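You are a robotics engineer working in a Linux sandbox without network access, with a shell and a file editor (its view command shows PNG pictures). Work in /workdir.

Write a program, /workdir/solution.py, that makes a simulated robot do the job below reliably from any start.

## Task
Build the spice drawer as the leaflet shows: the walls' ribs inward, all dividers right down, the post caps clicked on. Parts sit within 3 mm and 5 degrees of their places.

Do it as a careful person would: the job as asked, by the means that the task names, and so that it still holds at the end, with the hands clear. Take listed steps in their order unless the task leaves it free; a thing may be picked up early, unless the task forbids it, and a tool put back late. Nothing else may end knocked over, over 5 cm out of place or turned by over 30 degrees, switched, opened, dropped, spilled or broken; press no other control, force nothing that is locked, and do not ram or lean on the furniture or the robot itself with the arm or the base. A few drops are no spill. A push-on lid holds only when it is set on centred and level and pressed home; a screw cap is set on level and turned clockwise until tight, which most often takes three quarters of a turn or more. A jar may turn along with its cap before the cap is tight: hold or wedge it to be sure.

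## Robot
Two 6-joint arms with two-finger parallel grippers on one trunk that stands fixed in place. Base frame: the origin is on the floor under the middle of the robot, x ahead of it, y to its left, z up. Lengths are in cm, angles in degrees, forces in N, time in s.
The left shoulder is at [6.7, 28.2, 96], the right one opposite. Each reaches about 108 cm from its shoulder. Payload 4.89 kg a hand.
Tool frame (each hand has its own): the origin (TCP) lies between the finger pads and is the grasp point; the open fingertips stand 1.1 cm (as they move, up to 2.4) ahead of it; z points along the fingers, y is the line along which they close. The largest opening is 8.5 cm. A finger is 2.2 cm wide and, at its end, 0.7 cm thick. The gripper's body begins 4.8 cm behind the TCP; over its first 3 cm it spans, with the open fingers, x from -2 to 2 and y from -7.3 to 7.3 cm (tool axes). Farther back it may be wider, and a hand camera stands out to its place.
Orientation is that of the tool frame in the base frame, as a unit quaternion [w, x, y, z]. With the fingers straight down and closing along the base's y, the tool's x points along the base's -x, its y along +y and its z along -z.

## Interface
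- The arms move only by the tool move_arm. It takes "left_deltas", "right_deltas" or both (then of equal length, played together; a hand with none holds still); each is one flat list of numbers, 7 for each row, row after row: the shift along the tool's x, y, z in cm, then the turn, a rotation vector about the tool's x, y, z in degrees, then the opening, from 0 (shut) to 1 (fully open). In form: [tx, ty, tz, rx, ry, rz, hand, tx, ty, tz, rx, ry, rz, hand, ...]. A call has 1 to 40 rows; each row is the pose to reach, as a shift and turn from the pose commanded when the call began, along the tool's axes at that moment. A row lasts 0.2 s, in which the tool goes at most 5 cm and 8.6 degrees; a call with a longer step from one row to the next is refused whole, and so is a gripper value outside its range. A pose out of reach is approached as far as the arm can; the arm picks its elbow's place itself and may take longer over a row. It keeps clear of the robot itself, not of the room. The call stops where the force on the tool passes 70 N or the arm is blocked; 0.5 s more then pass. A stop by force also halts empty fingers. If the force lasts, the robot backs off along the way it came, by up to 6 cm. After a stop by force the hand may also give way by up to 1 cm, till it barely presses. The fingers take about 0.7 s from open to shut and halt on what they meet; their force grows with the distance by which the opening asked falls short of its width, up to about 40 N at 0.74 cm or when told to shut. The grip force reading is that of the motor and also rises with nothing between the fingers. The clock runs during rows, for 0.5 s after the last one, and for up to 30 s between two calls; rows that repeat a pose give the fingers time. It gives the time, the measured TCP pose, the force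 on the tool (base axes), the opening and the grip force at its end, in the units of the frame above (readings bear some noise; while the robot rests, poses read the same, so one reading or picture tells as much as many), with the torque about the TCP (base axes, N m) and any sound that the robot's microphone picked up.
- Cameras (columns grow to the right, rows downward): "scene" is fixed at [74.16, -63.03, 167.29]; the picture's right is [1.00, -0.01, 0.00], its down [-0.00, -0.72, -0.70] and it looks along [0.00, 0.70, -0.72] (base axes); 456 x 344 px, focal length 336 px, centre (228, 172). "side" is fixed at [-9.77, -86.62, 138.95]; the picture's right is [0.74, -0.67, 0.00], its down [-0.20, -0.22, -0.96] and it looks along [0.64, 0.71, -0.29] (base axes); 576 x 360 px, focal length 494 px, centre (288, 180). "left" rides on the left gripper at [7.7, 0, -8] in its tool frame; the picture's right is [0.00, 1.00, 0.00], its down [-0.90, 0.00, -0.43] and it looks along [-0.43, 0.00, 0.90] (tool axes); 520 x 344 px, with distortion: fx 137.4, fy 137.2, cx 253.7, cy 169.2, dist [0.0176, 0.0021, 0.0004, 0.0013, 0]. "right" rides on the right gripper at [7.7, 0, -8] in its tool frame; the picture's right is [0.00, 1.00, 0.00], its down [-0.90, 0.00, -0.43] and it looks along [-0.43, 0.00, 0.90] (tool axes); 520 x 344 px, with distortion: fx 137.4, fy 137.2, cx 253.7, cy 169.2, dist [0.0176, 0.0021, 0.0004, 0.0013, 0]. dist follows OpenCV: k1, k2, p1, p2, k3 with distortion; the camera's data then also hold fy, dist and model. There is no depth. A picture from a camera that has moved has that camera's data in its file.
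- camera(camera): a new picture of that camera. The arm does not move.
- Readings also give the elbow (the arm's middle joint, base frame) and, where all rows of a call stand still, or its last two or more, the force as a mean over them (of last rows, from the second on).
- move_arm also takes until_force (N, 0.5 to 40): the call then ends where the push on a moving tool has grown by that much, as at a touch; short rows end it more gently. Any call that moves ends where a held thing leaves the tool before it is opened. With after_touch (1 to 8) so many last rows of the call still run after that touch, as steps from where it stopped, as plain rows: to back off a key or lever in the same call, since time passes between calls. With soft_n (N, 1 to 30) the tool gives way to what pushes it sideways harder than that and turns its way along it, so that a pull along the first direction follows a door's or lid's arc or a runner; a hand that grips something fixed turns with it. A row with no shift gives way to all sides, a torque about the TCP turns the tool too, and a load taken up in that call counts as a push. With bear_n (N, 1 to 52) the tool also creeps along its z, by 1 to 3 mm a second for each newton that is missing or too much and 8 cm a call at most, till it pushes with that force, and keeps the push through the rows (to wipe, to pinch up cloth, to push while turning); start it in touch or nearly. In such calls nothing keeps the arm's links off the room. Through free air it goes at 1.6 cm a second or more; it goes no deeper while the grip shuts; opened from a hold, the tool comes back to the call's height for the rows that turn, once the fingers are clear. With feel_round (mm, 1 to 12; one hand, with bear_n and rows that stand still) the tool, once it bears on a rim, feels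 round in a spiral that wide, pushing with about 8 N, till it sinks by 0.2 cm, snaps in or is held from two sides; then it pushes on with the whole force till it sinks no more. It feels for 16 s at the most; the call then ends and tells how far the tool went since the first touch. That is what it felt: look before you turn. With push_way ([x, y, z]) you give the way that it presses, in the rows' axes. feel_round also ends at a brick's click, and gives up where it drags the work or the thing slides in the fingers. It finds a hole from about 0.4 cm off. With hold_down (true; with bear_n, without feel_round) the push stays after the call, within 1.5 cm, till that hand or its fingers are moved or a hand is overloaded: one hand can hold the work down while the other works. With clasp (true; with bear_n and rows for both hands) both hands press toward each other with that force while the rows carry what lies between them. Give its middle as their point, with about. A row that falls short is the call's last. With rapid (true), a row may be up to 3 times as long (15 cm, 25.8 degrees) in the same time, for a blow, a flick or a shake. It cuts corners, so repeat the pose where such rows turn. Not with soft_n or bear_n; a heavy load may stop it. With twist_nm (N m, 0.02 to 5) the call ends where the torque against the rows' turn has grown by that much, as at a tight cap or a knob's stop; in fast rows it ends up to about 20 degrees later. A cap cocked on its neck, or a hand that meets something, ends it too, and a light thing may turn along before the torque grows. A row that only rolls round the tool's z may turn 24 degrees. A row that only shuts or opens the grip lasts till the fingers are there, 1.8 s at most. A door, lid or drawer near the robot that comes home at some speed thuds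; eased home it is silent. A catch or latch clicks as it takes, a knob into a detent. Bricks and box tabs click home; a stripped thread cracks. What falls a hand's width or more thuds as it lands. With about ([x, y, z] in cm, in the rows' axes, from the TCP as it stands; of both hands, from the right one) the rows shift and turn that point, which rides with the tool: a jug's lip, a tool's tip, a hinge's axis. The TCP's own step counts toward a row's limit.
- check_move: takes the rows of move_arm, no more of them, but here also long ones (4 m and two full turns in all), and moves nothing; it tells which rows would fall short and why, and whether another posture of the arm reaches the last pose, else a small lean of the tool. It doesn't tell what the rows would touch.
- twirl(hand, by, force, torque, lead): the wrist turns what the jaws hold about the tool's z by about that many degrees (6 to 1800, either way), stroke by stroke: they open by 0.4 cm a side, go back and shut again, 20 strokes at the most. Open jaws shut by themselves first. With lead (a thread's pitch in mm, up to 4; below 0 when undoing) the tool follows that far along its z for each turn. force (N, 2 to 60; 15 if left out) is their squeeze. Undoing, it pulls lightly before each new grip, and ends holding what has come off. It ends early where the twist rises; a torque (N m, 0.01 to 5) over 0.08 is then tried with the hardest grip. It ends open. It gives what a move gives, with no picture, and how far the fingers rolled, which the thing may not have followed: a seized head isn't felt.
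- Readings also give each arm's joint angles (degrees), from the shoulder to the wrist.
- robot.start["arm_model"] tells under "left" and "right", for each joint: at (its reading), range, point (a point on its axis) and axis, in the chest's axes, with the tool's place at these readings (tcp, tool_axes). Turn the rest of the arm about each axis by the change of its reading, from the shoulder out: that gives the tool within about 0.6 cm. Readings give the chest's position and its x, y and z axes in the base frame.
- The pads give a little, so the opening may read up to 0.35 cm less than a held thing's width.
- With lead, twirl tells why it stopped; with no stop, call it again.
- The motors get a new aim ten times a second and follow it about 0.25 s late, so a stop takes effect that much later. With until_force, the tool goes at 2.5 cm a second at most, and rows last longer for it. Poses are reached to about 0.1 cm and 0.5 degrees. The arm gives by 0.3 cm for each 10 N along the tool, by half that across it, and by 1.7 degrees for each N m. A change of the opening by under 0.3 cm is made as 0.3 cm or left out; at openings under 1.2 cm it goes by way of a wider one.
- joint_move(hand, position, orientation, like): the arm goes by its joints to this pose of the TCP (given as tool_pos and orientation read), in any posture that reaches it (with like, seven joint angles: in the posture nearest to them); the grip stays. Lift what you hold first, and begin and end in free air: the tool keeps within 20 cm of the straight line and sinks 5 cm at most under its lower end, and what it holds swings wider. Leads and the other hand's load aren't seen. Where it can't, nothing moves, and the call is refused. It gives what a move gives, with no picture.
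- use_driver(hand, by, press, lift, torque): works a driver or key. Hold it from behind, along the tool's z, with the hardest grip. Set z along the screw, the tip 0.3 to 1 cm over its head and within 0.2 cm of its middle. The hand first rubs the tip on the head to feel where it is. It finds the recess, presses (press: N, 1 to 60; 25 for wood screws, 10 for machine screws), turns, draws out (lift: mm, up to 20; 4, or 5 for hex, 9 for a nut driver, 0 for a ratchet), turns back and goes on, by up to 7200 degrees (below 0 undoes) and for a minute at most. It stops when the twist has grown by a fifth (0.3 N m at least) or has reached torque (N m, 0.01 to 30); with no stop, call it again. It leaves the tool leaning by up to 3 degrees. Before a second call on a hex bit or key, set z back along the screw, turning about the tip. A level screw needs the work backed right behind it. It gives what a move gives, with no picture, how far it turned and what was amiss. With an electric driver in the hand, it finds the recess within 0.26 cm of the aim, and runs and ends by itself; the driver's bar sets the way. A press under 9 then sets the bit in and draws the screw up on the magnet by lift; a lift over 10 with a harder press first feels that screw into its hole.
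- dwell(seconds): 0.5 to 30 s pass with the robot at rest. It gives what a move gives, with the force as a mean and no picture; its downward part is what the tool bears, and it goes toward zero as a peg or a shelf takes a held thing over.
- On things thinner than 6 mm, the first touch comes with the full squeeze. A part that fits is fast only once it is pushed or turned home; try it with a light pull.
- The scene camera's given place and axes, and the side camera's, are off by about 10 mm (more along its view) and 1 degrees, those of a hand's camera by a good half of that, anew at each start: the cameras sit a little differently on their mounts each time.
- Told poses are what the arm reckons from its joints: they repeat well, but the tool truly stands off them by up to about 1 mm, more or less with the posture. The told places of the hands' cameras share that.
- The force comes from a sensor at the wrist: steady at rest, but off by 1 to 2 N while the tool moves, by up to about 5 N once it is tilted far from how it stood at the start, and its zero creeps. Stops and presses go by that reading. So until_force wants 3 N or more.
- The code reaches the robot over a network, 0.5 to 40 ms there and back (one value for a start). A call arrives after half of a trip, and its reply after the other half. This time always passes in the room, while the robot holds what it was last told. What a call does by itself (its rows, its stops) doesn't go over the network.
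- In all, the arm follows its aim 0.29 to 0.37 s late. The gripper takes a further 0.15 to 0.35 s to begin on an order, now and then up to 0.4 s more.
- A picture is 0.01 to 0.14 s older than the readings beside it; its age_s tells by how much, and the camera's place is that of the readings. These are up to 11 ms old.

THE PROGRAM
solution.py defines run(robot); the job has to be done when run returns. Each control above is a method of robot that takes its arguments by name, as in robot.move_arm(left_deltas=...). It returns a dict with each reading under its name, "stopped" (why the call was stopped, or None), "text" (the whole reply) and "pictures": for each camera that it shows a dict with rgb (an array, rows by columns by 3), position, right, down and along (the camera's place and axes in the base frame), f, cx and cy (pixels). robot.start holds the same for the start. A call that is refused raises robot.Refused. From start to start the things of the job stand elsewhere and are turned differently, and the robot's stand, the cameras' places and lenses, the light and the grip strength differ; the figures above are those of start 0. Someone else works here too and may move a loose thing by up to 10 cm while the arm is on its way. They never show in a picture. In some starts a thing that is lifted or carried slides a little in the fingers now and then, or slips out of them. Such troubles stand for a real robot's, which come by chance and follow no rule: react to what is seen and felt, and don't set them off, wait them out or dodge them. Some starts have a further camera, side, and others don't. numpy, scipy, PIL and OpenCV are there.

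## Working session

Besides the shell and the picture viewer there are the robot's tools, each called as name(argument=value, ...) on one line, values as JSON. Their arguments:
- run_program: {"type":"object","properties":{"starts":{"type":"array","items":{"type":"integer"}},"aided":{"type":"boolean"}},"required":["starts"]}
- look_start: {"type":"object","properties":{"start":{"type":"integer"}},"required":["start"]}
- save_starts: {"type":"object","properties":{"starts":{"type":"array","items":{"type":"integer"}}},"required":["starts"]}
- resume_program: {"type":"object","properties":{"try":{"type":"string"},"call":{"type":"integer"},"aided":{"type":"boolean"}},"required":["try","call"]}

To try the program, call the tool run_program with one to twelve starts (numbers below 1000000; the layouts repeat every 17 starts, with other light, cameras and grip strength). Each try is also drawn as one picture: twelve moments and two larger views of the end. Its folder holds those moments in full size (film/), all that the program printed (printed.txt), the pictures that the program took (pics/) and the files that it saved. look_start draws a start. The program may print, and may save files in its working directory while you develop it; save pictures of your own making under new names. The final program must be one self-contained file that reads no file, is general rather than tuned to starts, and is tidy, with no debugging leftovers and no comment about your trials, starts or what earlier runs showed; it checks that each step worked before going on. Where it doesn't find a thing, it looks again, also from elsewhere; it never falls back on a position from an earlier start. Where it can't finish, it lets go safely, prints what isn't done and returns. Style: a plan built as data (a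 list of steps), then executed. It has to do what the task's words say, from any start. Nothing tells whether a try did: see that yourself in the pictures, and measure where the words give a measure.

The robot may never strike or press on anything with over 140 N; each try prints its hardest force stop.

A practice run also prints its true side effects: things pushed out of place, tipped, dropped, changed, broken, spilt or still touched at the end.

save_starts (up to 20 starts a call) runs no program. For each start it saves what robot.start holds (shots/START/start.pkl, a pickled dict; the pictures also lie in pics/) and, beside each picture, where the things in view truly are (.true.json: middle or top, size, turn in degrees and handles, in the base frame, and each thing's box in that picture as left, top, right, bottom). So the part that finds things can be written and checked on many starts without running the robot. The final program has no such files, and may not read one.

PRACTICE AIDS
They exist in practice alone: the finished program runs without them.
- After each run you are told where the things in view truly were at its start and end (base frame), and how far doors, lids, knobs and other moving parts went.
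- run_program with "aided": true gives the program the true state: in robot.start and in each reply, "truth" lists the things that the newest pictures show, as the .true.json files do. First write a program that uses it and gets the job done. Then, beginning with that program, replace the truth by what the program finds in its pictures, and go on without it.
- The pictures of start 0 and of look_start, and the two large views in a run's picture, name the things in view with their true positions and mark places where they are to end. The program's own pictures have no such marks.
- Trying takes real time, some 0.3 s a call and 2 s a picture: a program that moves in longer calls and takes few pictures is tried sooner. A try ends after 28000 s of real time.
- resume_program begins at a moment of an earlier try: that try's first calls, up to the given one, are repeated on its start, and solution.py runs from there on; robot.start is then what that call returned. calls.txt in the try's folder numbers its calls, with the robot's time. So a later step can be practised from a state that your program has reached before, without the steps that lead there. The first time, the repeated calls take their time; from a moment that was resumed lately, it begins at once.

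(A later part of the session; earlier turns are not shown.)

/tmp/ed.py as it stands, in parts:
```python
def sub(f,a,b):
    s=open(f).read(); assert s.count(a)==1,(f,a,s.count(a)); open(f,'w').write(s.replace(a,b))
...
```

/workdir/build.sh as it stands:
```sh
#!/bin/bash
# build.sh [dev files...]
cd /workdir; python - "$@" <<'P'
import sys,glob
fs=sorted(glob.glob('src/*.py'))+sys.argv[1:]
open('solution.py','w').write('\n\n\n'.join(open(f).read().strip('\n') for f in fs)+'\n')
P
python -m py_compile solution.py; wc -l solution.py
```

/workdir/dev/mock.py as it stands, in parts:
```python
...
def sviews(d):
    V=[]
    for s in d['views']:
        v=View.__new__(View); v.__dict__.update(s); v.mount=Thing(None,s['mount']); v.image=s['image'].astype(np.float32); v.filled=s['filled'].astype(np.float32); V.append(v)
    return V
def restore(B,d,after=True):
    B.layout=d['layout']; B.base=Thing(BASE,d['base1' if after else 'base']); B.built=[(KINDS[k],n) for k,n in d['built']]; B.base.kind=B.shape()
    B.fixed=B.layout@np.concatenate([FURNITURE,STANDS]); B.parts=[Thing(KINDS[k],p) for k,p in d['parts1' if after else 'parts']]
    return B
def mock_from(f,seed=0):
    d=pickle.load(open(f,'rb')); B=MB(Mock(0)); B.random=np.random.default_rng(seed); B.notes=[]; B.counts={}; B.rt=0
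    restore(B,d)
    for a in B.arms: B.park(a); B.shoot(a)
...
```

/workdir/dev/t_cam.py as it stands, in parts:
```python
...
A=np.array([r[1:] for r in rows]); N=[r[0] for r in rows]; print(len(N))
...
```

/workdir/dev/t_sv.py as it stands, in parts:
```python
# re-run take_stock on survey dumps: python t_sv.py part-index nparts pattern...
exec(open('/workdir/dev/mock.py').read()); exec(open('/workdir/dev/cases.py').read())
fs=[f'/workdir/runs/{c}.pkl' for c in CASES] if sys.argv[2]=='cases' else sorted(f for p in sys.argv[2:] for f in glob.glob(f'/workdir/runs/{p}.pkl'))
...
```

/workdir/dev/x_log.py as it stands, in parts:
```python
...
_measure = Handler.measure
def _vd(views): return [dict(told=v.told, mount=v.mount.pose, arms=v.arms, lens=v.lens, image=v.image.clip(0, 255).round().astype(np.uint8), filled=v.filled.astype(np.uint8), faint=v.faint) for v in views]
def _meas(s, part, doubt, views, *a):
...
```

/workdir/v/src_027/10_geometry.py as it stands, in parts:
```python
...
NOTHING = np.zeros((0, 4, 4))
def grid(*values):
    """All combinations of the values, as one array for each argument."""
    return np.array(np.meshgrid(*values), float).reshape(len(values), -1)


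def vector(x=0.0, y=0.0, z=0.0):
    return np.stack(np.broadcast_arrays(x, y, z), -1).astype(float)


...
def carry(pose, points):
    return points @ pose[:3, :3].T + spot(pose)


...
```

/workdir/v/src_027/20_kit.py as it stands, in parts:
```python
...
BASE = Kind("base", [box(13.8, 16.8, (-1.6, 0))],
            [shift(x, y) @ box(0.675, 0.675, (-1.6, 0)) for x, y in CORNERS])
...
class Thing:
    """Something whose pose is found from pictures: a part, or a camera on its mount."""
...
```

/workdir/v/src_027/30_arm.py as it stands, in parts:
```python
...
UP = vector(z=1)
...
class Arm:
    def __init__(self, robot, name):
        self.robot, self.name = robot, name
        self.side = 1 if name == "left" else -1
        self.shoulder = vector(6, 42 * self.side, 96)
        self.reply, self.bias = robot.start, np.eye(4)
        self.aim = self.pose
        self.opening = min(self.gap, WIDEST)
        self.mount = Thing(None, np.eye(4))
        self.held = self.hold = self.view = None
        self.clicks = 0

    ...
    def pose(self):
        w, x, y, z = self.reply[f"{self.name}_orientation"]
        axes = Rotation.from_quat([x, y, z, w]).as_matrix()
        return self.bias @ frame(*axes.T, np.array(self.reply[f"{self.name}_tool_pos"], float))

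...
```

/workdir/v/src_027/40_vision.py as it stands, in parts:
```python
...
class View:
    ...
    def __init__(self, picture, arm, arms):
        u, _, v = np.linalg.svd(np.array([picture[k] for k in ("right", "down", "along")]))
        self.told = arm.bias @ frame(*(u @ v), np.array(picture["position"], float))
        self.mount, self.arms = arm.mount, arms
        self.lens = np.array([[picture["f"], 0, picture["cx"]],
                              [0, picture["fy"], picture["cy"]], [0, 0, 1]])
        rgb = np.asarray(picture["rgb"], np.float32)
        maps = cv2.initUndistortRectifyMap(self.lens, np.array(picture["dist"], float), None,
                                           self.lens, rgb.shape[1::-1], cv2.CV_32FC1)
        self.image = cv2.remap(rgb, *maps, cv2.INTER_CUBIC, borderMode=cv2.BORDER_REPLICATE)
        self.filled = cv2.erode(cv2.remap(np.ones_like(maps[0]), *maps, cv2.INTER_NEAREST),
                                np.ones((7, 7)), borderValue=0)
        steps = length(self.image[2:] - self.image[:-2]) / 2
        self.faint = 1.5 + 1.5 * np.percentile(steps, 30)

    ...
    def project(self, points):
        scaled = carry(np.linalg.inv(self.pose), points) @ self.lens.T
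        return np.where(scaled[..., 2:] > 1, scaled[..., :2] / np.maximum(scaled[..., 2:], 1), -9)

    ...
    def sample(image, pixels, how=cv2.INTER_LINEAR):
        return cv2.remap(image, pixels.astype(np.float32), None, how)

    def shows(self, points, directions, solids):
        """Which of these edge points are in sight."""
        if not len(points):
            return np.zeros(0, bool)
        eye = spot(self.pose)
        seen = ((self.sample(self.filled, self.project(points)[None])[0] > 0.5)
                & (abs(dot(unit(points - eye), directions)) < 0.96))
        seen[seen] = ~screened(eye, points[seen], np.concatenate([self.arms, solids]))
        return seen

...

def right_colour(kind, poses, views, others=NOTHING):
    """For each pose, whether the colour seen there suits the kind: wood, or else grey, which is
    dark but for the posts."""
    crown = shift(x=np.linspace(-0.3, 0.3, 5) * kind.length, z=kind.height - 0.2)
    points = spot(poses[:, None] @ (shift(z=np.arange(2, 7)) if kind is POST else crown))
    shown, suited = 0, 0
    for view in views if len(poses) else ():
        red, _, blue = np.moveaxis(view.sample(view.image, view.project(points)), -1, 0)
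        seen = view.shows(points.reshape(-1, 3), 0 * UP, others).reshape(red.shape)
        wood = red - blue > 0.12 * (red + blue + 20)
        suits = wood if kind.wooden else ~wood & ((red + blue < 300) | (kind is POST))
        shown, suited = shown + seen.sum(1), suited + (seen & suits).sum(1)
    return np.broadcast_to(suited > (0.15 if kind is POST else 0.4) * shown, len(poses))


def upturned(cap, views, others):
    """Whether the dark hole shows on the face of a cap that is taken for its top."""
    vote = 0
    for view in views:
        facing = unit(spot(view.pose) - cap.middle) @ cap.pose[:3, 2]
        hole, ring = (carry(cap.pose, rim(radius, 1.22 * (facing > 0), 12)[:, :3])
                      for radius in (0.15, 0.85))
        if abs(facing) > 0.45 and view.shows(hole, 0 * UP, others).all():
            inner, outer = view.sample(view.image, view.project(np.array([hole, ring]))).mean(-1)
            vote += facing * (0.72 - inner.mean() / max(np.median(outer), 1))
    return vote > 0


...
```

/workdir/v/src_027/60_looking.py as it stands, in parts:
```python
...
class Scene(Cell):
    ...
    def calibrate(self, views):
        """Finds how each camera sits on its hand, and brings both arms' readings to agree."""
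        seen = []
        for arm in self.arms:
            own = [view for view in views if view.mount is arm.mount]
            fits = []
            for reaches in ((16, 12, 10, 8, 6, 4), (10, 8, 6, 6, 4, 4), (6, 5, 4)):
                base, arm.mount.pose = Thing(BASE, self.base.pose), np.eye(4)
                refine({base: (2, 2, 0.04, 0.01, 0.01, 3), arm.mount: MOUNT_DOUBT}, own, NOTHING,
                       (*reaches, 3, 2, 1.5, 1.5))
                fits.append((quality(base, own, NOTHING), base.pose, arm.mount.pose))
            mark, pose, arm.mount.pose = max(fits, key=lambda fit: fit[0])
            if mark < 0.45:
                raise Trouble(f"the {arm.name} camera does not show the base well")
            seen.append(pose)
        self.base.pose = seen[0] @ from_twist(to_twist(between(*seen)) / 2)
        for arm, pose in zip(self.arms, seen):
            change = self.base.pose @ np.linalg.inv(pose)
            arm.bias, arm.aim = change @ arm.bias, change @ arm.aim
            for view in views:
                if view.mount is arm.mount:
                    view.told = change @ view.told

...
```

View /workdir/v/a.png

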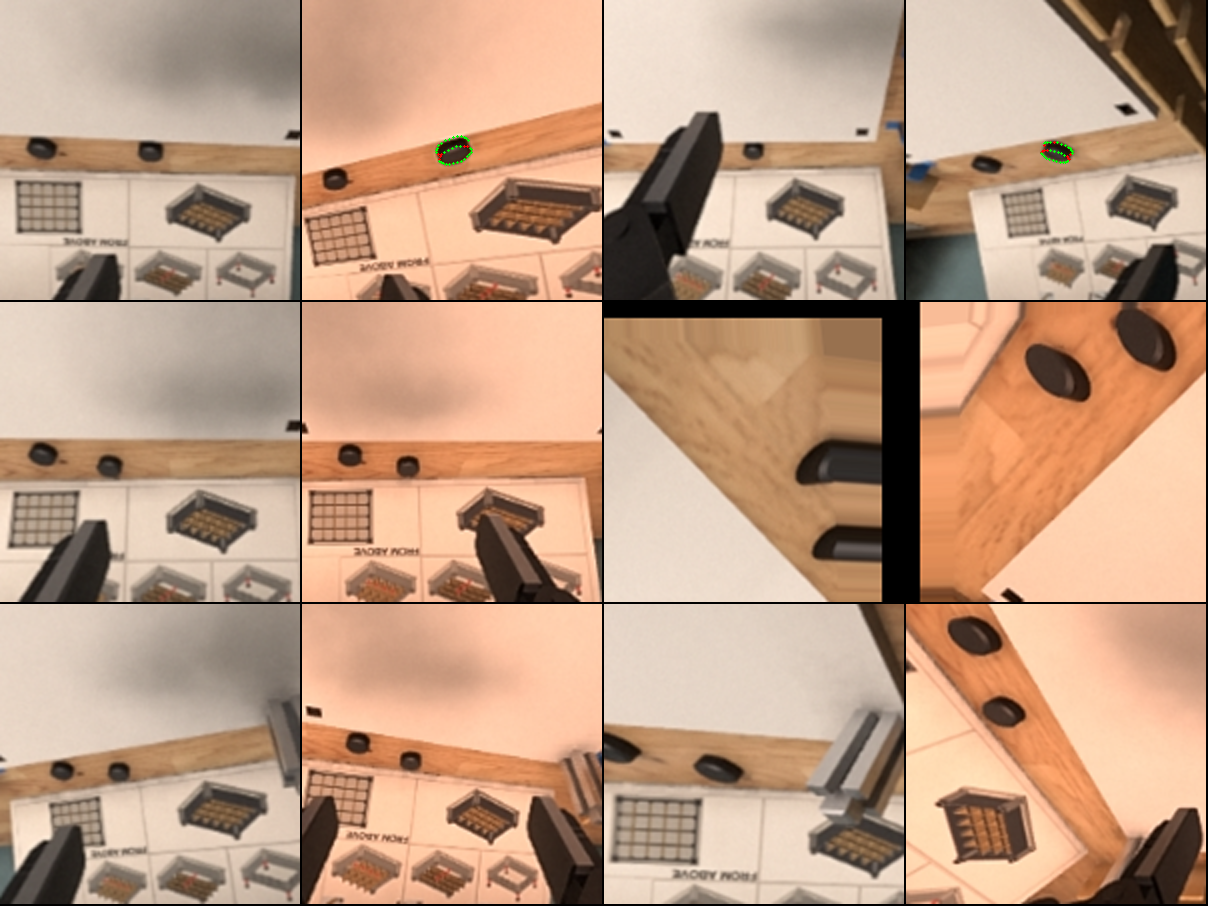

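```bash
cd /workdir; cat src/70_handling.py
```

```text
# ---------------------------------------------------------------------------------- handling
# A place is a pose in the base's axes.

AWKWARD = 6
PARTED = 11

# How a part may have slid between the fingers, in tool axes.
SLIPS = np.concatenate([shift(z=1) @ turn(y=[-16, -12, -8, -4, 4, 8, 12, 16]) @ shift(z=-1),
                        shift(x=[-1, 1, 0, 0, 0], z=[0, 0, -1, 1, 2])])


class Handler(Scene):
    """Takes parts up and sets them down."""

    def costs(self, part, pose, grasps=None, without=()):
        """For each arm and grasp, the cost of taking the part from a pose or setting it there."""
        grasps, solids = grasps or GRASPS[part.kind], self.solids([part, *without])
        return np.array([grasps.costs(arm, pose, solids)[0] for arm in self.arms])

    def rests(self, part, count=40):
        """Free places on or beside the base where a part can be left for a while."""
        kind = part.kind
        x, y, yaw = grid(np.arange(-15, 7, 3), np.arange(-42, 43, 6), np.arange(0, 360, 45))
        level = np.where((abs(x) < 10) & (abs(y) < 13), 0, -1.6)
        stance = shift(z=1.4) @ turn(y=90) @ shift(z=-3.5) if kind is POST else np.eye(4)
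        places = shift(x, y, level) @ turn(z=yaw) @ stance
        places = places[(yaw < 360 / len(kind.spins)) | (kind is POST)]
        boxes = (shift(z=1.2) @ self.base.pose @ places)[:, None] @ kind.solids
        inland = spot(between(self.layout, boxes))[:, 0, 0] > -15.5
        places = places[inland & (clearance(boxes, self.solids([part])) > 1.15)]
        order = np.argsort(length(spot(places)) + self.random.uniform(0, 12, len(places)))
        return places[order[:count]]

    def scheme(self, part, place):
        """The arm, set of grasps and grasp that take a part up for a place, and the rest that
        it needs on the way for a new grip, if any. Where no hand can take it, the nearer arm
        comes with no grasps."""
        grasps = GRASPS[part.kind]
        taking = self.costs(part, part.pose) + grasps.flaws
        setting = self.costs(part, self.base.pose @ place)
        options = [(taking + setting, grasps, None)]
        if options[0][0].min() > AWKWARD and np.isfinite(taking.min()):
            for rest in self.rests(part):
                resting = self.costs(part, self.base.pose @ rest)
                onward = (resting + grasps.flaws + setting).min() + 2
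                options.append((taking + resting + onward, grasps, rest))
        if all(np.isinf(costs.min()) for costs, *_ in options):
            onward = np.minimum(setting.min(1, keepdims=True), AWKWARD)[::-1]
            options = [(self.costs(part, part.pose, grasps) + grasps.flaws + onward, grasps, None)
                       for grasps in RESCUES[part.kind]]
        costs, grasps, rest = min(options, key=lambda option: option[0].min())
        if np.isinf(costs.min()):
            return self.arms[int(part.middle[1] < 0)], None, None, None
        arm, grasp = np.unravel_index(costs.argmin(), costs.shape)
        return self.arms[arm], grasps, grasp, rest

    def graspable(self, part, pose, without=()):
        return any(np.isfinite(self.costs(part, pose, grasps, without).min())
                   for grasps in RESCUES[part.kind])

    def escapes(self, part):
        """The level ways, short ones first, that lead a part to where it can be gripped."""
        solids = self.solids([part])
        heading, distance = grid(range(0, 360, 30), (3, 5, 8, 12, 16))
        for way in spot(turn(z=heading) @ shift(x=distance)):
            poses = shift(*np.linspace(0, way, 9).T) @ shift(z=0.3) @ part.pose
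            room = clearance(poses[:, None] @ part.kind.solids, solids)
            x, y, _ = spot(between(self.layout, shift(*(part.middle + way))))
            if (room.min() > min(room[0], 0) - 0.15 and x > -15 and y < 42
                    and self.graspable(part, shift(*(0.8 * way)) @ part.pose)):
                yield way

    def drag(self, part):
        """Bears on a wedged part with a shut hand and draws it to where it can be gripped.
        Returns False if there is no way to do so."""
        solids, body = self.solids([part]), part.boxes[0]
        upmost = np.argmax(abs(unit(body[:3, :3].T)[:, 2]))
        crown = spot(body) + body[:3, upmost] * np.sign(body[2, upmost])
        tools = shift(*crown) @ shift(z=0.3) @ TAMPS
        for way in self.escapes(part):
            stages = shift(*np.linspace(0, way, 5).T)
            costs = np.array([sum(awkwardness(arm, stage @ tools, 0, solids, 3) for stage in stages)
                              for arm in self.arms]) + 20 * (1 + tools[:, 2, 2])
            if np.isfinite(costs.min()):
                break
        else:
            return False
        arm, best = np.unravel_index(costs.argmin(), costs.shape)
        arm, tool = self.arms[arm], tools[best]
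        arm.grip(0)
        self.travel(arm, tool @ shift(z=-4))
        self.make_way(arm, stages @ tool)
        arm.feel(tool @ shift(z=1.2), 4)
        if not arm.reply["stopped"]:
            raise Lost(f"a {part.kind.name} is not where it was")
        arm.wipe(way, 12)
        self.back_out(arm, 3)
        settle(part, loose_doubt(part), self.look(arm, [part], 3), solids, 2,
               between(part.pose, stages @ part.pose))
        return True

    def move_aside(self, part):
        """Takes a loose part to a rest."""
        rests = self.rests(part)
        if not len(rests):
            raise Trouble(f"there is no room to set a {part.kind.name} down")
        rest = min(rests, key=lambda rest: self.costs(part, self.base.pose @ rest).min())
        self.leave(self.fetch(part, rest), rest)

    def unwedge(self, part):
        """Makes room for the fingers at a part, by moving it or a loose neighbour."""
        if self.drag(part):
            return
        gaps = {other: clearance(part.boxes[None], other.boxes)[0] for other in self.parts}
        near = [other for other in sorted(gaps, key=gaps.get) if other is not part
                and gaps[other] < 2.4 and self.graspable(other, other.pose)]
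        for hindering in [[other] for other in near] + [near]:
            if hindering and self.graspable(part, part.pose, hindering):
                return self.move_aside(hindering[0])
        raise Lost(f"no hand can take a {part.kind.name} from where it lies")

    def locate(self, part, views):
        """Fits a loose part to new views of it."""
        others = self.solids([part])
        mark = settle(part, loose_doubt(part), views, others, 3)
        confirmed, shown = evidence(part, part.kind.outline, views[-1:], others)
        if mark < SEEN or confirmed < 0.2 * shown - 3:
            raise Lost(f"a {part.kind.name} is not where it was")
        part.pose = shift(z=max(WORKTOP - lowest(part.boxes), 0)) @ part.pose

    def inspect(self, arm, part, count=2, avoid=()):
        """Looks closely at a loose part to find its pose and which way up it is."""
        views = self.look(arm, [part], count, avoid=avoid)
        if part.kind is not CAP and not stands(part):
            settle(part, loose_doubt(part), views, self.solids([part]), 2, part.kind.flips)
        self.locate(part, views)
        if part.kind is CAP and upturned(part, views, self.solids([part])):
            part.pose = part.pose @ CAP.flips[1]
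        return views

    def clasp(self, arm, tool, width):
        """Moves in along the fingers and shuts them on something of that width. Where that
        fails, draws the hand back the way it came."""
        start, opening = arm.aim, arm.opening
        arm.glide(arm.line(tool @ shift(z=-3), 0.4))
        if arm.feel(tool, 6, 0.15) < 0.35:
            arm.grip(0)
            if max(width - 0.5, 0.3) < arm.gap < width + 0.3:
                return
            arm.grip(max(opening, arm.gap + 1))
        arm.feel(start, 10, 0.3)
        raise Lost(f"the {arm.name} hand missed its grip")

    def seize(self, arm, part, grasps, tool, views):
        """Grips a part with the tool at a pose in the part's axes."""
        arm.grip(grasps.opening)
        back = PARTED if self.other(arm).held else APPROACH
        self.travel(arm, part.pose @ tool @ shift(z=-back))
        self.locate(part, [*views, self.shoot(arm)])
        self.clasp(arm, part.pose @ tool, grasps.width)
        arm.held, arm.hold = part, np.linalg.inv(tool)

    def take(self, arm, part, grasps, grasp, views):
        solids = self.solids([part])
        spin = grasps.costs(arm, part.pose, solids)[1][grasp]
        self.seize(arm, part, grasps, spin @ grasps.tools[grasp], views)
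        if arm.feel(shift(z=headroom(part.kind, part.pose, solids)) @ arm.aim, 20, 0.2) > 0.5:
            raise Trouble(f"a {part.kind.name} is stuck")

    def meeting(self, giver, place):
        """A tool pose at which the other hand can take the held part over for a place, and that
        hand's pose in the part's axes."""
        part, taker = giver.held, self.other(giver)
        grasps, giving = GRASPS[part.kind], np.linalg.inv(giver.hold)
        tools, way = chain(part.kind.spins, grasps.tools), shift(z=np.linspace(0, -PARTED, 4))
        setting = grasps.costs(taker, self.base.pose @ place, self.solids([part]))[0]
        room = clearance(tools[:, None] @ chain(way, hand_boxes(grasps.opening)),
                         chain(giving, way, hand_boxes(giver.gap)))
        costs = np.resize(np.minimum(setting, 2 * AWKWARD) + grasps.flaws, len(tools))
        costs += np.where(room > 0.2, 2 / np.maximum(room, 0.2), np.inf)

        middles = self.random.uniform((-13, -10, 12), (-3, 10, 24), (6000, 3))
        turns = Rotation.random(len(middles), 0).as_rotvec(degrees=True)
        poses = self.layout @ from_twist(np.c_[middles, turns]) @ shift(z=-part.kind.height / 2)
        poses = poses[np.isfinite(giver.strain(poses[:, None] @ giving @ way).max(1))]
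        for tool in tools[np.argsort(costs)[:min(60, np.isfinite(costs).sum())]]:
            out, into = poses[:, None] @ giving @ way, poses[:, None] @ tool @ way
            strain = (giver.strain(out) + taker.strain(into)).max(1) + 0.05 * poses[:, 2, 3]
            for k in np.argsort(strain)[:min(30, np.isfinite(strain).sum())]:
                apart = clearance(taker.sweep(into[k], WIDEST)[:, :4],
                                  np.concatenate(giver.sweep(out[k], WIDEST)), 5)
                rooms = self.room(giver, out[k], alone=True), self.room(taker, into[k], alone=True)
                if np.min(rooms) > 2 and apart.min() > 4:
                    return out[k, 0], tool
        raise NoWay(f"the hands cannot meet to pass a {part.kind.name}")

    def hand_over(self, giver, place):
        """Passes the held part to the other hand, in a grip for the place. Returns that arm."""
        part, taker = giver.held, self.other(giver)
        for _ in range(3):
            pose, tool = self.meeting(giver, place)
            self.park(taker)
            self.travel(giver, pose)
            views = self.inspect(taker, part, 3, giver.boxes())
            before, giver.hold = giver.hold, between(giver.pose, part.pose)
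            if length(to_twist(between(before, giver.hold))[3:]) < 15:
                self.seize(taker, part, GRASPS[part.kind], tool, views)
                self.let_go(giver, PARTED)
                self.park(giver)
                return taker
        raise Trouble(f"it is not clear which way up a {part.kind.name} is")

    def fetch(self, part, place):
        """Takes a part up with a grip that suits the place. Returns the arm."""
        for _ in range(6):
            self.sought = part
            views = self.inspect(self.scheme(part, place)[0], part)
            arm, grasps, grasp, rest = self.scheme(part, place)
            if not grasps:
                self.unwedge(part)
                continue
            self.take(arm, part, grasps, grasp, views)
            if rest is not None:
                self.leave(arm, rest)
                continue
            if grasps is not GRASPS[part.kind] or np.isinf(self.aim_at(arm, place)[1]):
                arm = self.hand_over(arm, place)
            if np.isfinite(self.aim_at(arm, place)[1]):
                return arm
            self.put_aside(arm)
        raise Trouble(f"no good grip on a {part.kind.name} was found")

    def aim_at(self, arm, place):
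        """The place as the held part is best turned for it, that turn's cost and the headroom."""
        part = arm.held
        places, solids = place @ part.kind.spins, self.solids([part])
        rise = headroom(part.kind, self.base.pose @ place, solids)
        costs = awkwardness(arm, self.tool_at(arm, places), GRASPS[part.kind].opening, solids, rise)
        return places[costs.argmin()], costs.min(), rise

    def tool_at(self, arm, place):
        return self.base.pose @ place @ np.linalg.inv(arm.hold)

    def hover(self, arm, place):
        """Holds the part over a place and measures it against the base with both cameras.
        Returns the place as the part is turned for it, and the height."""
        part = arm.held
        for _ in range(3):
            place, cost, rise = self.aim_at(arm, place)
            if np.isinf(cost):
                raise Trouble(f"the grip on a {part.kind.name} does not suit its place")
            tools = shift(z=[rise, rise / 2, 0]) @ self.tool_at(arm, place)
            way = self.sweep(arm, np.array([*tools, tools[-1] @ shift(z=-APPROACH)]))
            self.travel(arm, tools[0])
            views = self.look(self.other(arm), [part, self.base], 2, [self.shoot(arm)],
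                              np.concatenate(way))
            slips = between(arm.hold, SLIPS @ arm.hold)
            if self.measure(part, HELD_DOUBT, views, slips) < SEEN / 2:
                raise Lost(f"a {part.kind.name} is not where it was gripped")
            arm.hold = between(arm.pose, part.pose)
            miss = to_twist(between(tools[-1], self.tool_at(arm, place)))
            if length(miss[:3]) < 1 and length(miss[3:]) < 4:
                return place, rise
        raise Trouble(f"a {part.kind.name} does not hold still in the fingers")

    def measure(self, part, doubt, views, moves):
        """Fits a part and the base together, so that their offset comes out precisely. Returns
        the quality of the part's fit."""
        self.find_frame(views)
        reconsider(part, doubt, views, self.solids([part]), 5, moves)
        doubts = {part: doubt, self.base: FLAT_DOUBT}
        for view in views[1:]:
            view.mount = Thing(None, view.mount.pose)
            doubts[view.mount] = SWAY_DOUBT
        refine(doubts, views, self.solids([part, self.base]), (2, 1.5, 1.5))
        return quality(part, views, self.solids([part]))

    def let_go(self, arm, back=APPROACH):
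        arm.held = None
        arm.grip(arm.gap + 1)
        arm.feel(arm.aim @ shift(z=-back), 10, 0.3)

    def leave(self, arm, rest):
        """Sets the held part down at a rest."""
        rest = self.hover(arm, rest)[0]
        tool = self.tool_at(arm, rest)
        arm.glide(arm.line(shift(z=1.5) @ tool, 0.3))
        if arm.feel(shift(z=-0.3) @ tool, 4) > 0.8:
            raise Trouble("something is in the way of a part being set down")
        arm.held.pose = self.base.pose @ rest
        self.let_go(arm)

    def put_aside(self, arm):
        """Gets rid of the held part: at a rest, or else straight down till it touches."""
        rests = self.rests(arm.held)
        costs = np.array([self.aim_at(arm, rest)[1] for rest in rests])
        for rest in rests[np.argsort(costs)[:2]]:
            try:
                return self.leave(arm, rest)
            except Trouble:
                if not arm.held:
                    raise
        arm.feel(shift(z=WORKTOP - lowest(arm.held.boxes)) @ arm.aim, 4, 0.2)
        return self.let_go(arm)

    def free_hands(self):
        for arm in self.arms:
            if not arm.held and arm.opening < arm.gap - 0.3:
                arm.grip(arm.gap + 1.5)
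            if arm.held or arm.aim[2, 3] < WORKTOP + 18:
                self.back_out(arm)
        for arm in self.arms:
            if arm.held:
                self.put_aside(arm)
        for arm in sorted(self.arms, key=lambda arm: -arm.aim[2, 3]):
            self.park(arm)
```

```bash
cd /workdir; export OMP_NUM_THREADS=1 OPENBLAS_NUM_THREADS=1; grep -n "def grid" -A4 src/10_geometry.py; python - <<'EOF'
exec(open('/tmp/ed.py').read())
sub('src/30_arm.py',"        self.mount = Thing(None, np.eye(4))\n","        self.mount, self.gains = Thing(None, np.eye(4)), np.ones(3)\n")
sub('src/40_vision.py',"        self.mount, self.arms = arm.mount, arms\n","        self.mount, self.gains, self.arms = arm.mount, arm.gains, arms\n")
sub('src/40_vision.py','''    def shows(self, points, directions, solids):''','''    def colours(self, points):
        """The colours seen at rows of points, less the camera's cast."""
        return self.sample(self.image, self.project(points)) * self.gains

    def shows(self, points, directions, solids):''')
sub('src/40_vision.py','''def right_colour(kind''','''def white(base, views):
    """The colour in which the views show the white base."""
    points = carry(base.pose, vector(*grid(range(-9, 10, 3), range(-12, 13, 3)), 0))
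    return np.median(np.concatenate([view.colours(points[None])[0, view.shows(points, 0 * UP, NOTHING)]
                                     for view in views]), 0)


def right_colour(kind''')
sub('src/40_vision.py','''np.moveaxis(view.sample(view.image, view.project(points)), -1, 0)''','''np.moveaxis(view.colours(points), -1, 0)''')
sub('src/40_vision.py','''view.sample(view.image, view.project(np.array([hole, ring]))).mean(-1)''','''view.colours(np.array([hole, ring])).mean(-1)''')
sub('src/40_vision.py','''    return np.median(np.concatenate([view.colours(points[None])[0, view.shows(points, 0 * UP, NOTHING)]
                                     for view in views]), 0)''','''    found = [view.colours(points[None])[0, view.shows(points, 0 * UP, NOTHING)] for view in views]
    return np.median(np.concatenate(found), 0)''')
sub('src/60_looking.py','''        """Finds how each camera sits on its hand, and brings both arms' readings to agree."""''','''        """Finds how each camera sits on its hand and how it tints its pictures, and brings both
        arms' readings to agree."""''')
sub('src/60_looking.py','''            seen.append(pose)
''','''            arm.gains *= 220 / white(Thing(BASE, pose), own)
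            seen.append(pose)
''')
sub('dev/mock.py',"V.append(v)\n    return V","""V.append(v)
    if 'white' in globals() and 'gains' not in d['views'][0]:
        for v in V: v.gains=np.ones(3)
        for key in {v.mount.pose.tobytes() for v in V}:
            own=[v for v in V if v.mount.pose.tobytes()==key]
            try: g=220/white(Thing(BASE,d['base1']),own)
            except Exception: g=np.ones(3)
            for v in own: v.gains=g
    return V""")
sub('dev/x_log.py',"faint=v.faint)","faint=v.faint, gains=v.gains.copy())")
EOF
cat dev/both.sh; cat >> dev/t_cam.py <<'EOF'
c=(A[:,2]-1.2)*A[:,5]/(1.5+1.5*A[:,3]); o=np.argsort(c); print('snr med %.0f'%np.median(c),*[f'{N[i]}:{c[i]:.0f}' for i in o[:20]])
EOF
python dev/t_cam.py | tail -1; dev/both.sh dev/t_sv.py '029_start149/s0046' '029_start149/s0143' '029_start149/s0268' '026_start137/s004*'
```

```text
8:def grid(*values):
9-    """All combinations of the values, as one array for each argument."""
10-    return np.array(np.meshgrid(*values), float).reshape(len(values), -1)
11-
12-
#!/bin/bash
export OMP_NUM_THREADS=1 OPENBLAS_NUM_THREADS=1; cd /workdir; s=$1; shift; python $s 0 "$@" > /tmp/o0 2>&1 & python $s 1 "$@" > /tmp/o1 2>&1; wait; cat /tmp/o0 /tmp/o1 | sort
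snr med 57 137r:21 2020r:22 2116l:22 2078r:23 2045l:23 2071r:24 2005l:26 2065l:27 2120r:28 2030r:28 2087r:28 2034l:29 2051l:29 2110r:30 2048l:30 0r:31 2024r:31 2134l:31 2118r:32 2046r:32
026_start137/s0046 93 missing []
029_start149/s0046 55 missing [] cap:-11.7/q0.70,0.66/up1.00 cap:-53.3/q0.69,0.65/up1.00
029_start149/s0143 23 missing [] short wall:0.1/q0.68,0.60/up1.00 short wall:0.1/q0.74,0.64/up1.00 cap:-55.1/q0.69,0.65/up1.00 cap:-87.6/q0.69,0.65/up1.00 cap:-49.6/q0.65,0.63/up1.00 post:0.1/q0.70,0.60/up1.00 post:0.1/q0.66,0.57/up1.00
029_start149/s0268 23 missing [] short wall:0.1/q0.69,0.61/up1.00 short wall:0.1/q0.73,0.64/up1.00 cap:-55.1/q0.72,0.67/up1.00 cap:-87.6/q0.70,0.66/up1.00 cap:-49.5/q0.66,0.64/up1.00 post:0.1/q0.70,0.61/up1.00 post:0.1/q0.68,0.61/up1.00
```

```bash
cd /workdir; cp -r src v/src_030; ./build.sh dev/x_log.py
```

```text
2167 solution.py
```

run_program(starts=[149,2020,2116,2078,2107,2045], aided=true)

```text
start 149: the program ran to its end; ended at 1962 s after 965 calls; force stops 0; side effects: none; picture: runs/037_start149/film.png
truly, at the start (base frame, cm): corner post middle [71.3, 36.3, 92.4], turned -91.0 degrees; corner post middle [63.8, -11.5, 95.9], turned -90.0 degrees; corner post middle [63.8, 44.0, 95.9], turned -90.0 degrees; corner post middle [64.5, -22.0, 95.5], turned 73.0 degrees; long wall middle [84.3, 45.6, 95.1], turned 0.0 degrees; short wall middle [84.3, -23.3, 95.1], turned 180.0 degrees; long wall middle [84.3, 49.2, 95.1], turned 0.0 degrees; short wall middle [84.3, -26.9, 95.1], turned 180.0 degrees; long divider middle [84.3, 34.5, 94.1], turned 0.0 degrees; long divider middle [84.5, 38.0, 94.1], turned 0.0 degrees; long divider middle [84.3, 41.7, 94.1], turned 0.0 degrees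; cross divider middle [84.3, -8.5, 94.1], turned 0.0 degrees; cross divider middle [84.3, -12.1, 94.1], turned 0.0 degrees; cross divider middle [84.3, -15.7, 94.1], turned 0.0 degrees; cross divider middle [84.3, -19.3, 94.1], turned 0.0 degrees; post cap middle [68.5, -32.7, 91.6], turned -41.0 degrees
truly, at the end (base frame, cm): corner post middle [89.3, -2.1, 95.9], turned -90.0 degrees; corner post middle [65.3, 28.0, 95.9], turned -90.0 degrees; corner post middle [89.3, 28.0, 95.9], turned 90.0 degrees; corner post middle [65.3, -1.9, 95.9], turned 0.0 degrees; long wall middle [65.7, 13.1, 96.1], turned -90.0 degrees; short wall middle [77.4, 27.7, 96.1], turned 180.0 degrees; long wall middle [89.0, 13.0, 96.1], turned 90.0 degrees; short wall middle [77.3, -1.6, 96.1], turned 0.0 degrees; long divider middle [77.4, 13.1, 95.1], turned 90.0 degrees; long divider middle [83.2, 13.1, 95.1], turned 90.0 degrees; long divider middle [71.6, 13.1, 95.1], turned 90.0 degrees; cross divider middle [77.4, 21.8, 95.1], turned 0.0 degrees; cross divider middle [77.4, 4.3, 95.1], turned 0.0 degrees; cross divider middle [77.4, 16.0, 95.1], turned 0.0 degrees; cross divider middle [77.4, 10.1, 95.1], turned 0.0 degrees; post cap middle [65.3, 28.0, 100.3], turned 126.0 degrees
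c965 END real 2831 pics 310

start 2020: the program ran to its end; ended at 1721 s after 872 calls; force stops 0; side effects: none; picture: runs/037_start2020/film.png
truly, at the start (base frame, cm): corner post middle [67.9, 22.1, 92.4], turned -13.0 degrees; corner post middle [68.8, -20.1, 95.5], turned 41.0 degrees; corner post middle [63.8, 34.0, 95.9], turned -90.0 degrees; corner post middle [62.6, -39.2, 92.4], turned 120.0 degrees; long wall middle [84.3, 35.6, 95.1], turned 0.0 degrees; short wall middle [84.3, -33.3, 95.1], turned 180.0 degrees; long wall middle [84.3, 39.2, 95.1], turned 0.0 degrees; short wall middle [84.3, -36.9, 95.1], turned 180.0 degrees; long divider middle [84.3, 24.5, 94.1], turned -1.0 degrees; long divider middle [83.8, 28.1, 94.1], turned 0.0 degrees; long divider middle [84.3, 31.7, 94.1], turned 0.0 degrees; cross divider middle [84.3, -18.5, 94.1], turned 0.0 degrees; cross divider middle [84.3, -22.1, 94.1], turned 0.0 degrees; cross divider middle [84.3, -25.7, 94.1], turned 0.0 degrees; cross divider middle [84.3, -29.3, 94.1], turned 0.0 degrees; post cap middle [66.5, 44.3, 91.6], turned 116.0 degrees
truly, at the end (base frame, cm): corner post middle [65.2, 18.0, 95.9], turned 0.0 degrees; corner post middle [89.2, -12.1, 95.9], turned 90.0 degrees; corner post middle [89.2, 18.0, 95.9], turned 0.0 degrees; corner post middle [65.1, -12.0, 95.9], turned -3.0 degrees; long wall middle [88.8, 3.0, 96.1], turned 90.0 degrees; short wall middle [77.3, 17.7, 96.1], turned -180.0 degrees; long wall middle [65.6, 3.1, 96.1], turned -90.0 degrees; short wall middle [77.2, -11.7, 96.1], turned 0.0 degrees; long divider middle [83.0, 3.0, 95.1], turned -90.0 degrees; long divider middle [77.2, 3.0, 95.1], turned 90.0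 degrees; long divider middle [71.4, 3.0, 95.1], turned 90.0 degrees; cross divider middle [77.3, 11.8, 95.1], turned 0.0 degrees; cross divider middle [77.3, 0.1, 95.1], turned 0.0 degrees; cross divider middle [77.3, 6.0, 95.1], turned 0.0 degrees; cross divider middle [77.3, -5.7, 95.1], turned 0.0 degrees; post cap middle [65.2, 18.0, 100.3], turned 158.0 degrees
c872 END real 2634 pics 275

start 2116: the program ran to its end; ended at 1624 s after 828 calls; force stops 0; side effects: none; picture: runs/037_start2116/film.png
truly, at the start (base frame, cm): corner post middle [73.7, 28.8, 95.4], turned -122.0 degrees; corner post middle [73.1, -22.2, 95.5], turned -112.0 degrees; corner post middle [68.8, 34.0, 95.9], turned -90.0 degrees; corner post middle [68.8, -28.0, 95.9], turned -90.0 degrees; long wall middle [89.3, 35.6, 95.1], turned 0.0 degrees; short wall middle [89.3, -33.3, 95.1], turned 180.0 degrees; long wall middle [89.3, 39.2, 95.1], turned 0.0 degrees; short wall middle [89.3, -36.9, 95.1], turned 180.0 degrees; long divider middle [89.3, 24.5, 94.1], turned 0.0 degrees; long divider middle [89.4, 28.1, 94.1], turned 0.0 degrees; long divider middle [89.3, 31.7, 94.1], turned 0.0 degrees; cross divider middle [89.3, -18.5, 94.1], turned 0.0 degrees; cross divider middle [89.3, -22.1, 94.1], turned 0.0 degrees; cross divider middle [89.3, -25.7, 94.1], turned 0.0 degrees; cross divider middle [89.3, -29.3, 94.1], turned 0.0 degrees; post cap middle [76.1, 44.6, 91.6], turned -168.0 degrees
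truly, at the end (base frame, cm): corner post middle [70.0, 18.0, 95.9], turned -178.0 degrees; corner post middle [70.0, -11.9, 95.9], turned 179.0 degrees; corner post middle [94.1, 18.0, 95.9], turned -90.0 degrees; corner post middle [94.0, -12.0, 95.9], turned -90.0 degrees; long wall middle [70.4, 3.0, 96.1], turned -90.0 degrees; short wall middle [82.1, -11.6, 96.1], turned 0.0 degrees; long wall middle [93.7, 3.1, 96.1], turned 90.0 degrees; short wall middle [82.1, 17.7, 96.1], turned -180.0 degrees; long divider middle [76.3, 3.0, 95.1], turned 90.0 degrees; long divider middle [82.1, 3.0, 95.1], turned -90.0 degrees; long divider middle [87.9, 3.1, 95.1], turned -90.0 degrees; cross divider middle [82.1, 0.2, 95.1], turned 0.0 degrees; cross divider middle [82.1, 11.8, 95.1], turned 0.0 degrees; cross divider middle [82.1, -5.7, 95.1], turned 0.0 degrees; cross divider middle [82.1, 6.0, 95.1], turned 0.0 degrees; post cap middle [70.0, 18.0, 100.3], turned -63.0 degrees
c828 END real 2559 pics 251

start 2078: the program ran to its end; ended at 1880 s after 976 calls; force stops 0; side effects: none; picture: runs/037_start2078/film.png
truly, at the start (base frame, cm): corner post middle [63.8, 27.5, 95.9], turned -90.0 degrees; corner post middle [70.5, -21.4, 92.9], turned -90.0 degrees; corner post middle [63.8, 34.0, 95.9], turned -90.0 degrees; corner post middle [64.4, -32.1, 95.5], turned 34.0 degrees; long wall middle [84.3, 35.6, 95.1], turned 0.0 degrees; short wall middle [84.3, -33.3, 95.1], turned 180.0 degrees; long wall middle [84.3, 39.2, 95.1], turned 0.0 degrees; short wall middle [84.3, -36.9, 95.1], turned 180.0 degrees; long divider middle [84.3, 24.5, 94.1], turned 0.0 degrees; long divider middle [84.3, 28.1, 94.1], turned 0.0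 degrees; long divider middle [84.3, 31.7, 94.1], turned 0.0 degrees; cross divider middle [84.3, -18.5, 94.1], turned 0.0 degrees; cross divider middle [85.9, -22.2, 94.1], turned 0.0 degrees; cross divider middle [84.3, -25.7, 94.1], turned 0.0 degrees; cross divider middle [84.3, -29.3, 94.1], turned 0.0 degrees; post cap middle [62.7, 39.2, 91.6], turned -8.0 degrees
truly, at the end (base frame, cm): corner post middle [65.4, 18.1, 95.9], turned -89.0 degrees; corner post middle [65.2, -11.9, 95.9], turned -91.0 degrees; corner post middle [89.4, 17.9, 95.9], turned -90.0 degrees; corner post middle [89.2, -12.1, 95.9], turned 90.0 degrees; long wall middle [89.0, 3.0, 96.1], turned 90.0 degrees; short wall middle [77.5, 17.6, 96.1], turned 180.0 degrees; long wall middle [65.7, 3.2, 96.1], turned -90.0 degrees; short wall middle [77.3, -11.6, 96.1], turned -1.0 degrees; long divider middle [83.1, 3.0, 95.1], turned -90.0 degrees; long divider middle [77.3, 3.0, 95.1], turned 90.0 degrees; long divider middle [71.5, 3.0, 95.1], turned 90.0 degrees; cross divider middle [77.5, 11.7, 95.1], turned 0.0 degrees; cross divider middle [77.3, -5.7, 95.1], turned 0.0 degrees; cross divider middle [77.4, 0.1, 95.1], turned 0.0 degrees; cross divider middle [77.4, 5.9, 95.1], turned 180.0 degrees; post cap middle [65.4, 18.1, 100.3], turned -32.0 degrees
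c976 END real 2982 pics 297

start 2107: the program ran to its end; ended at 1546 s after 771 calls; force stops 0; side effects: none; picture: runs/037_start2107/film.png
truly, at the start (base frame, cm): corner post middle [68.6, 18.1, 95.1], turned 92.0 degrees; corner post middle [62.6, -27.8, 95.5], turned 174.0 degrees; corner post middle [63.8, 24.0, 95.9], turned -90.0 degrees; corner post middle [68.2, -44.0, 95.5], turned 163.0 degrees; long wall middle [84.3, 25.6, 95.1], turned 0.0 degrees; short wall middle [84.3, -43.3, 95.1], turned 180.0 degrees; long wall middle [84.3, 29.2, 95.1], turned 0.0 degrees; short wall middle [84.3, -46.9, 95.1], turned 180.0 degrees; long divider middle [84.3, 14.5, 94.1], turned 0.0 degrees; long divider middle [84.7, 18.1, 94.1], turned 0.0 degrees; long divider middle [84.3, 21.7, 94.1], turned 0.0 degrees; cross divider middle [84.3, -28.5, 94.1], turned 0.0 degrees; cross divider middle [84.3, -32.1, 94.1], turned 0.0 degrees; cross divider middle [84.3, -35.7, 94.1], turned 0.0 degrees; cross divider middle [84.3, -39.3, 94.1], turned 0.0 degrees; post cap middle [71.1, 34.3, 91.6], turned 131.0 degrees
truly, at the end (base frame, cm): corner post middle [89.1, 8.1, 95.9], turned 90.0 degrees; corner post middle [65.1, -21.9, 95.9], turned 178.0 degrees; corner post middle [65.1, 8.0, 95.9], turned -88.0 degrees; corner post middle [89.1, -22.0, 95.9], turned 180.0 degrees; long wall middle [88.8, -6.9, 96.1], turned 90.0 degrees; short wall middle [77.2, -21.6, 96.1], turned 0.0 degrees; long wall middle [65.5, -6.9, 96.1], turned -90.0 degrees; short wall middle [77.2, 7.7, 96.1], turned -180.0 degrees; long divider middle [83.0, -6.9, 95.1], turned -90.0 degrees; long divider middle [71.4, -7.0, 95.1], turned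 -90.0 degrees; long divider middle [77.2, -7.0, 95.1], turned -90.0 degrees; cross divider middle [77.2, -15.6, 95.1], turned 0.0 degrees; cross divider middle [77.2, -4.0, 95.1], turned 0.0 degrees; cross divider middle [77.2, -9.8, 95.1], turned 0.0 degrees; cross divider middle [77.2, 1.8, 95.1], turned -180.0 degrees; post cap middle [65.1, 8.0, 100.3], turned -78.0 degrees
c771 END real 2344 pics 232

start 2045: the program ran to its end; ended at 1714 s after 848 calls; force stops 0; side effects: none; picture: runs/037_start2045/film.png
truly, at the start (base frame, cm): corner post middle [59.9, 28.0, 95.5], turned 149.0 degrees; corner post middle [63.8, -21.5, 95.9], turned -90.0 degrees; corner post middle [63.8, 34.0, 95.9], turned -90.0 degrees; corner post middle [69.6, -26.1, 95.5], turned -173.0 degrees; long wall middle [84.3, 35.6, 95.1], turned 0.0 degrees; short wall middle [84.3, -33.3, 95.1], turned 180.0 degrees; long wall middle [84.3, 39.2, 95.1], turned 0.0 degrees; short wall middle [84.3, -36.9, 95.1], turned 180.0 degrees; long divider middle [84.3, 24.5, 94.1], turned 0.0 degrees; long divider middle [84.3, 28.1, 94.1], turned 0.0 degrees; long divider middle [84.3, 31.7, 94.1], turned 0.0 degrees; cross divider middle [84.3, -18.5, 94.1], turned 0.0 degrees; cross divider middle [84.3, -22.1, 94.1], turned 0.0 degrees; cross divider middle [84.3, -25.7, 94.1], turned 0.0 degrees; cross divider middle [84.3, -29.3, 94.1], turned 0.0 degrees; post cap middle [76.8, 44.5, 91.6], turned 91.0 degrees
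truly, at the end (base frame, cm): corner post middle [89.3, 17.9, 95.9], turned 180.0 degrees; corner post middle [89.2, -12.1, 95.9], turned -90.0 degrees; corner post middle [65.3, 18.0, 95.9], turned -89.0 degrees; corner post middle [65.2, -12.0, 95.9], turned 179.0 degrees; long wall middle [88.9, 3.0, 96.1], turned 90.0 degrees; short wall middle [77.4, 17.6, 96.1], turned 180.0 degrees; long wall middle [65.7, 3.0, 96.1], turned -90.0 degrees; short wall middle [77.3, -11.7, 96.1], turned 0.0 degrees; long divider middle [83.1, 3.0, 95.1], turned -90.0 degrees; long divider middle [77.3, 3.0, 95.1], turned 90.0 degrees; long divider middle [71.5, 3.0, 95.1], turned 90.0 degrees; cross divider middle [77.3, 0.1, 95.1], turned 0.0 degrees; cross divider middle [77.4, 11.8, 95.1], turned 0.0 degrees; cross divider middle [77.4, 6.0, 95.1], turned 0.0 degrees; cross divider middle [77.3, -5.7, 95.1], turned 0.0 degrees; post cap middle [65.3, 18.0, 100.3], turned 102.0 degrees
c848 END real 2450 pics 263
```

```bash
cd /workdir; for d in runs/037_start*; do echo "== $d"; grep "!!\|STOP\|drag\|hand_over\|unwedge\|move_aside" $d/log.txt | cut -c1-150 | head -12; grep "stock \[" $d/log.txt | cut -c1-90 | sed 's/\[(.*//' | tr '\n' ';'; echo; done
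```

```text
== runs/037_start149
[ 112.4 c53]   !! Lost a cap is not where it was
[1084.0 c527]   STOP stopped in row 5 (right hand): the held thing left the tool; the commanded pose is now the measured one [[68.53, -32.64, 96.16]]
[1084.0 c527]   !! Lost a cap slipped out of the right hand
[1313.9 c643]    STOP stopped in row 7 (left hand): the held thing left the tool; the commanded pose is now the measured one [[80.25, 39.4, 106.95]]
[1313.9 c643]    !! Lost a long divider slipped out of the left hand
[1498.5 c732]  hand_over left [-5.8  0.   0. ]
[  66.0 c46]   stock [] ;[ 185.7 c98]   stock [] ;[1165.5 c575]   stock [] ;[1387.5 c689]   stock [] ;[1923.6 c946]  stock [] [];
== runs/037_start2020
[1383.9 c698]    STOP stopped in row 7 (right hand): the held thing left the tool; the commanded pose is now the measured one [[77.97, -16.83, 108.61]
[1383.9 c698]    !! Lost a cross divider slipped out of the right hand
[  63.0 c46]   stock [] ;[1455.8 c744]   stock [] ;[1679.8 c853]  stock [] [];
== runs/037_start2045
[ 964.5 c470]    STOP stopped in row 13 (left hand): the held thing left the tool; the commanded pose is now the measured one [[67.46, 26.6, 106.13]]
[ 964.5 c470]    !! Lost a cap slipped out of the left hand
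[1069.3 c527]  hand_over left [-12.  15.   7.]
[  64.2 c46]   stock [] ;[1038.7 c516]   stock [] ;[1676.3 c833]  stock [] [];
== runs/037_start2078
[1437.6 c737]   STOP stopped in row 6 (right hand): the held thing left the tool; the commanded pose is now the measured one [[81.36, -25.67, 99.14]]
[1437.6 c737]   !! Lost a cross divider slipped out of the right hand
[  61.8 c46]   stock ['post'] ;[ 150.7 c86]   stock [] ;[1507.8 c783]   stock [] ;[1840.2 c957]  stock [] [];
== runs/037_start2107
[  63.8 c46]   stock [] ;[1509.8 c756]  stock [] [];
== runs/037_start2116
[  62.5 c46]   stock ['long divider'] ;[ 152.6 c86]   stock [] ;[1585.7 c813]  stock [] [];
```

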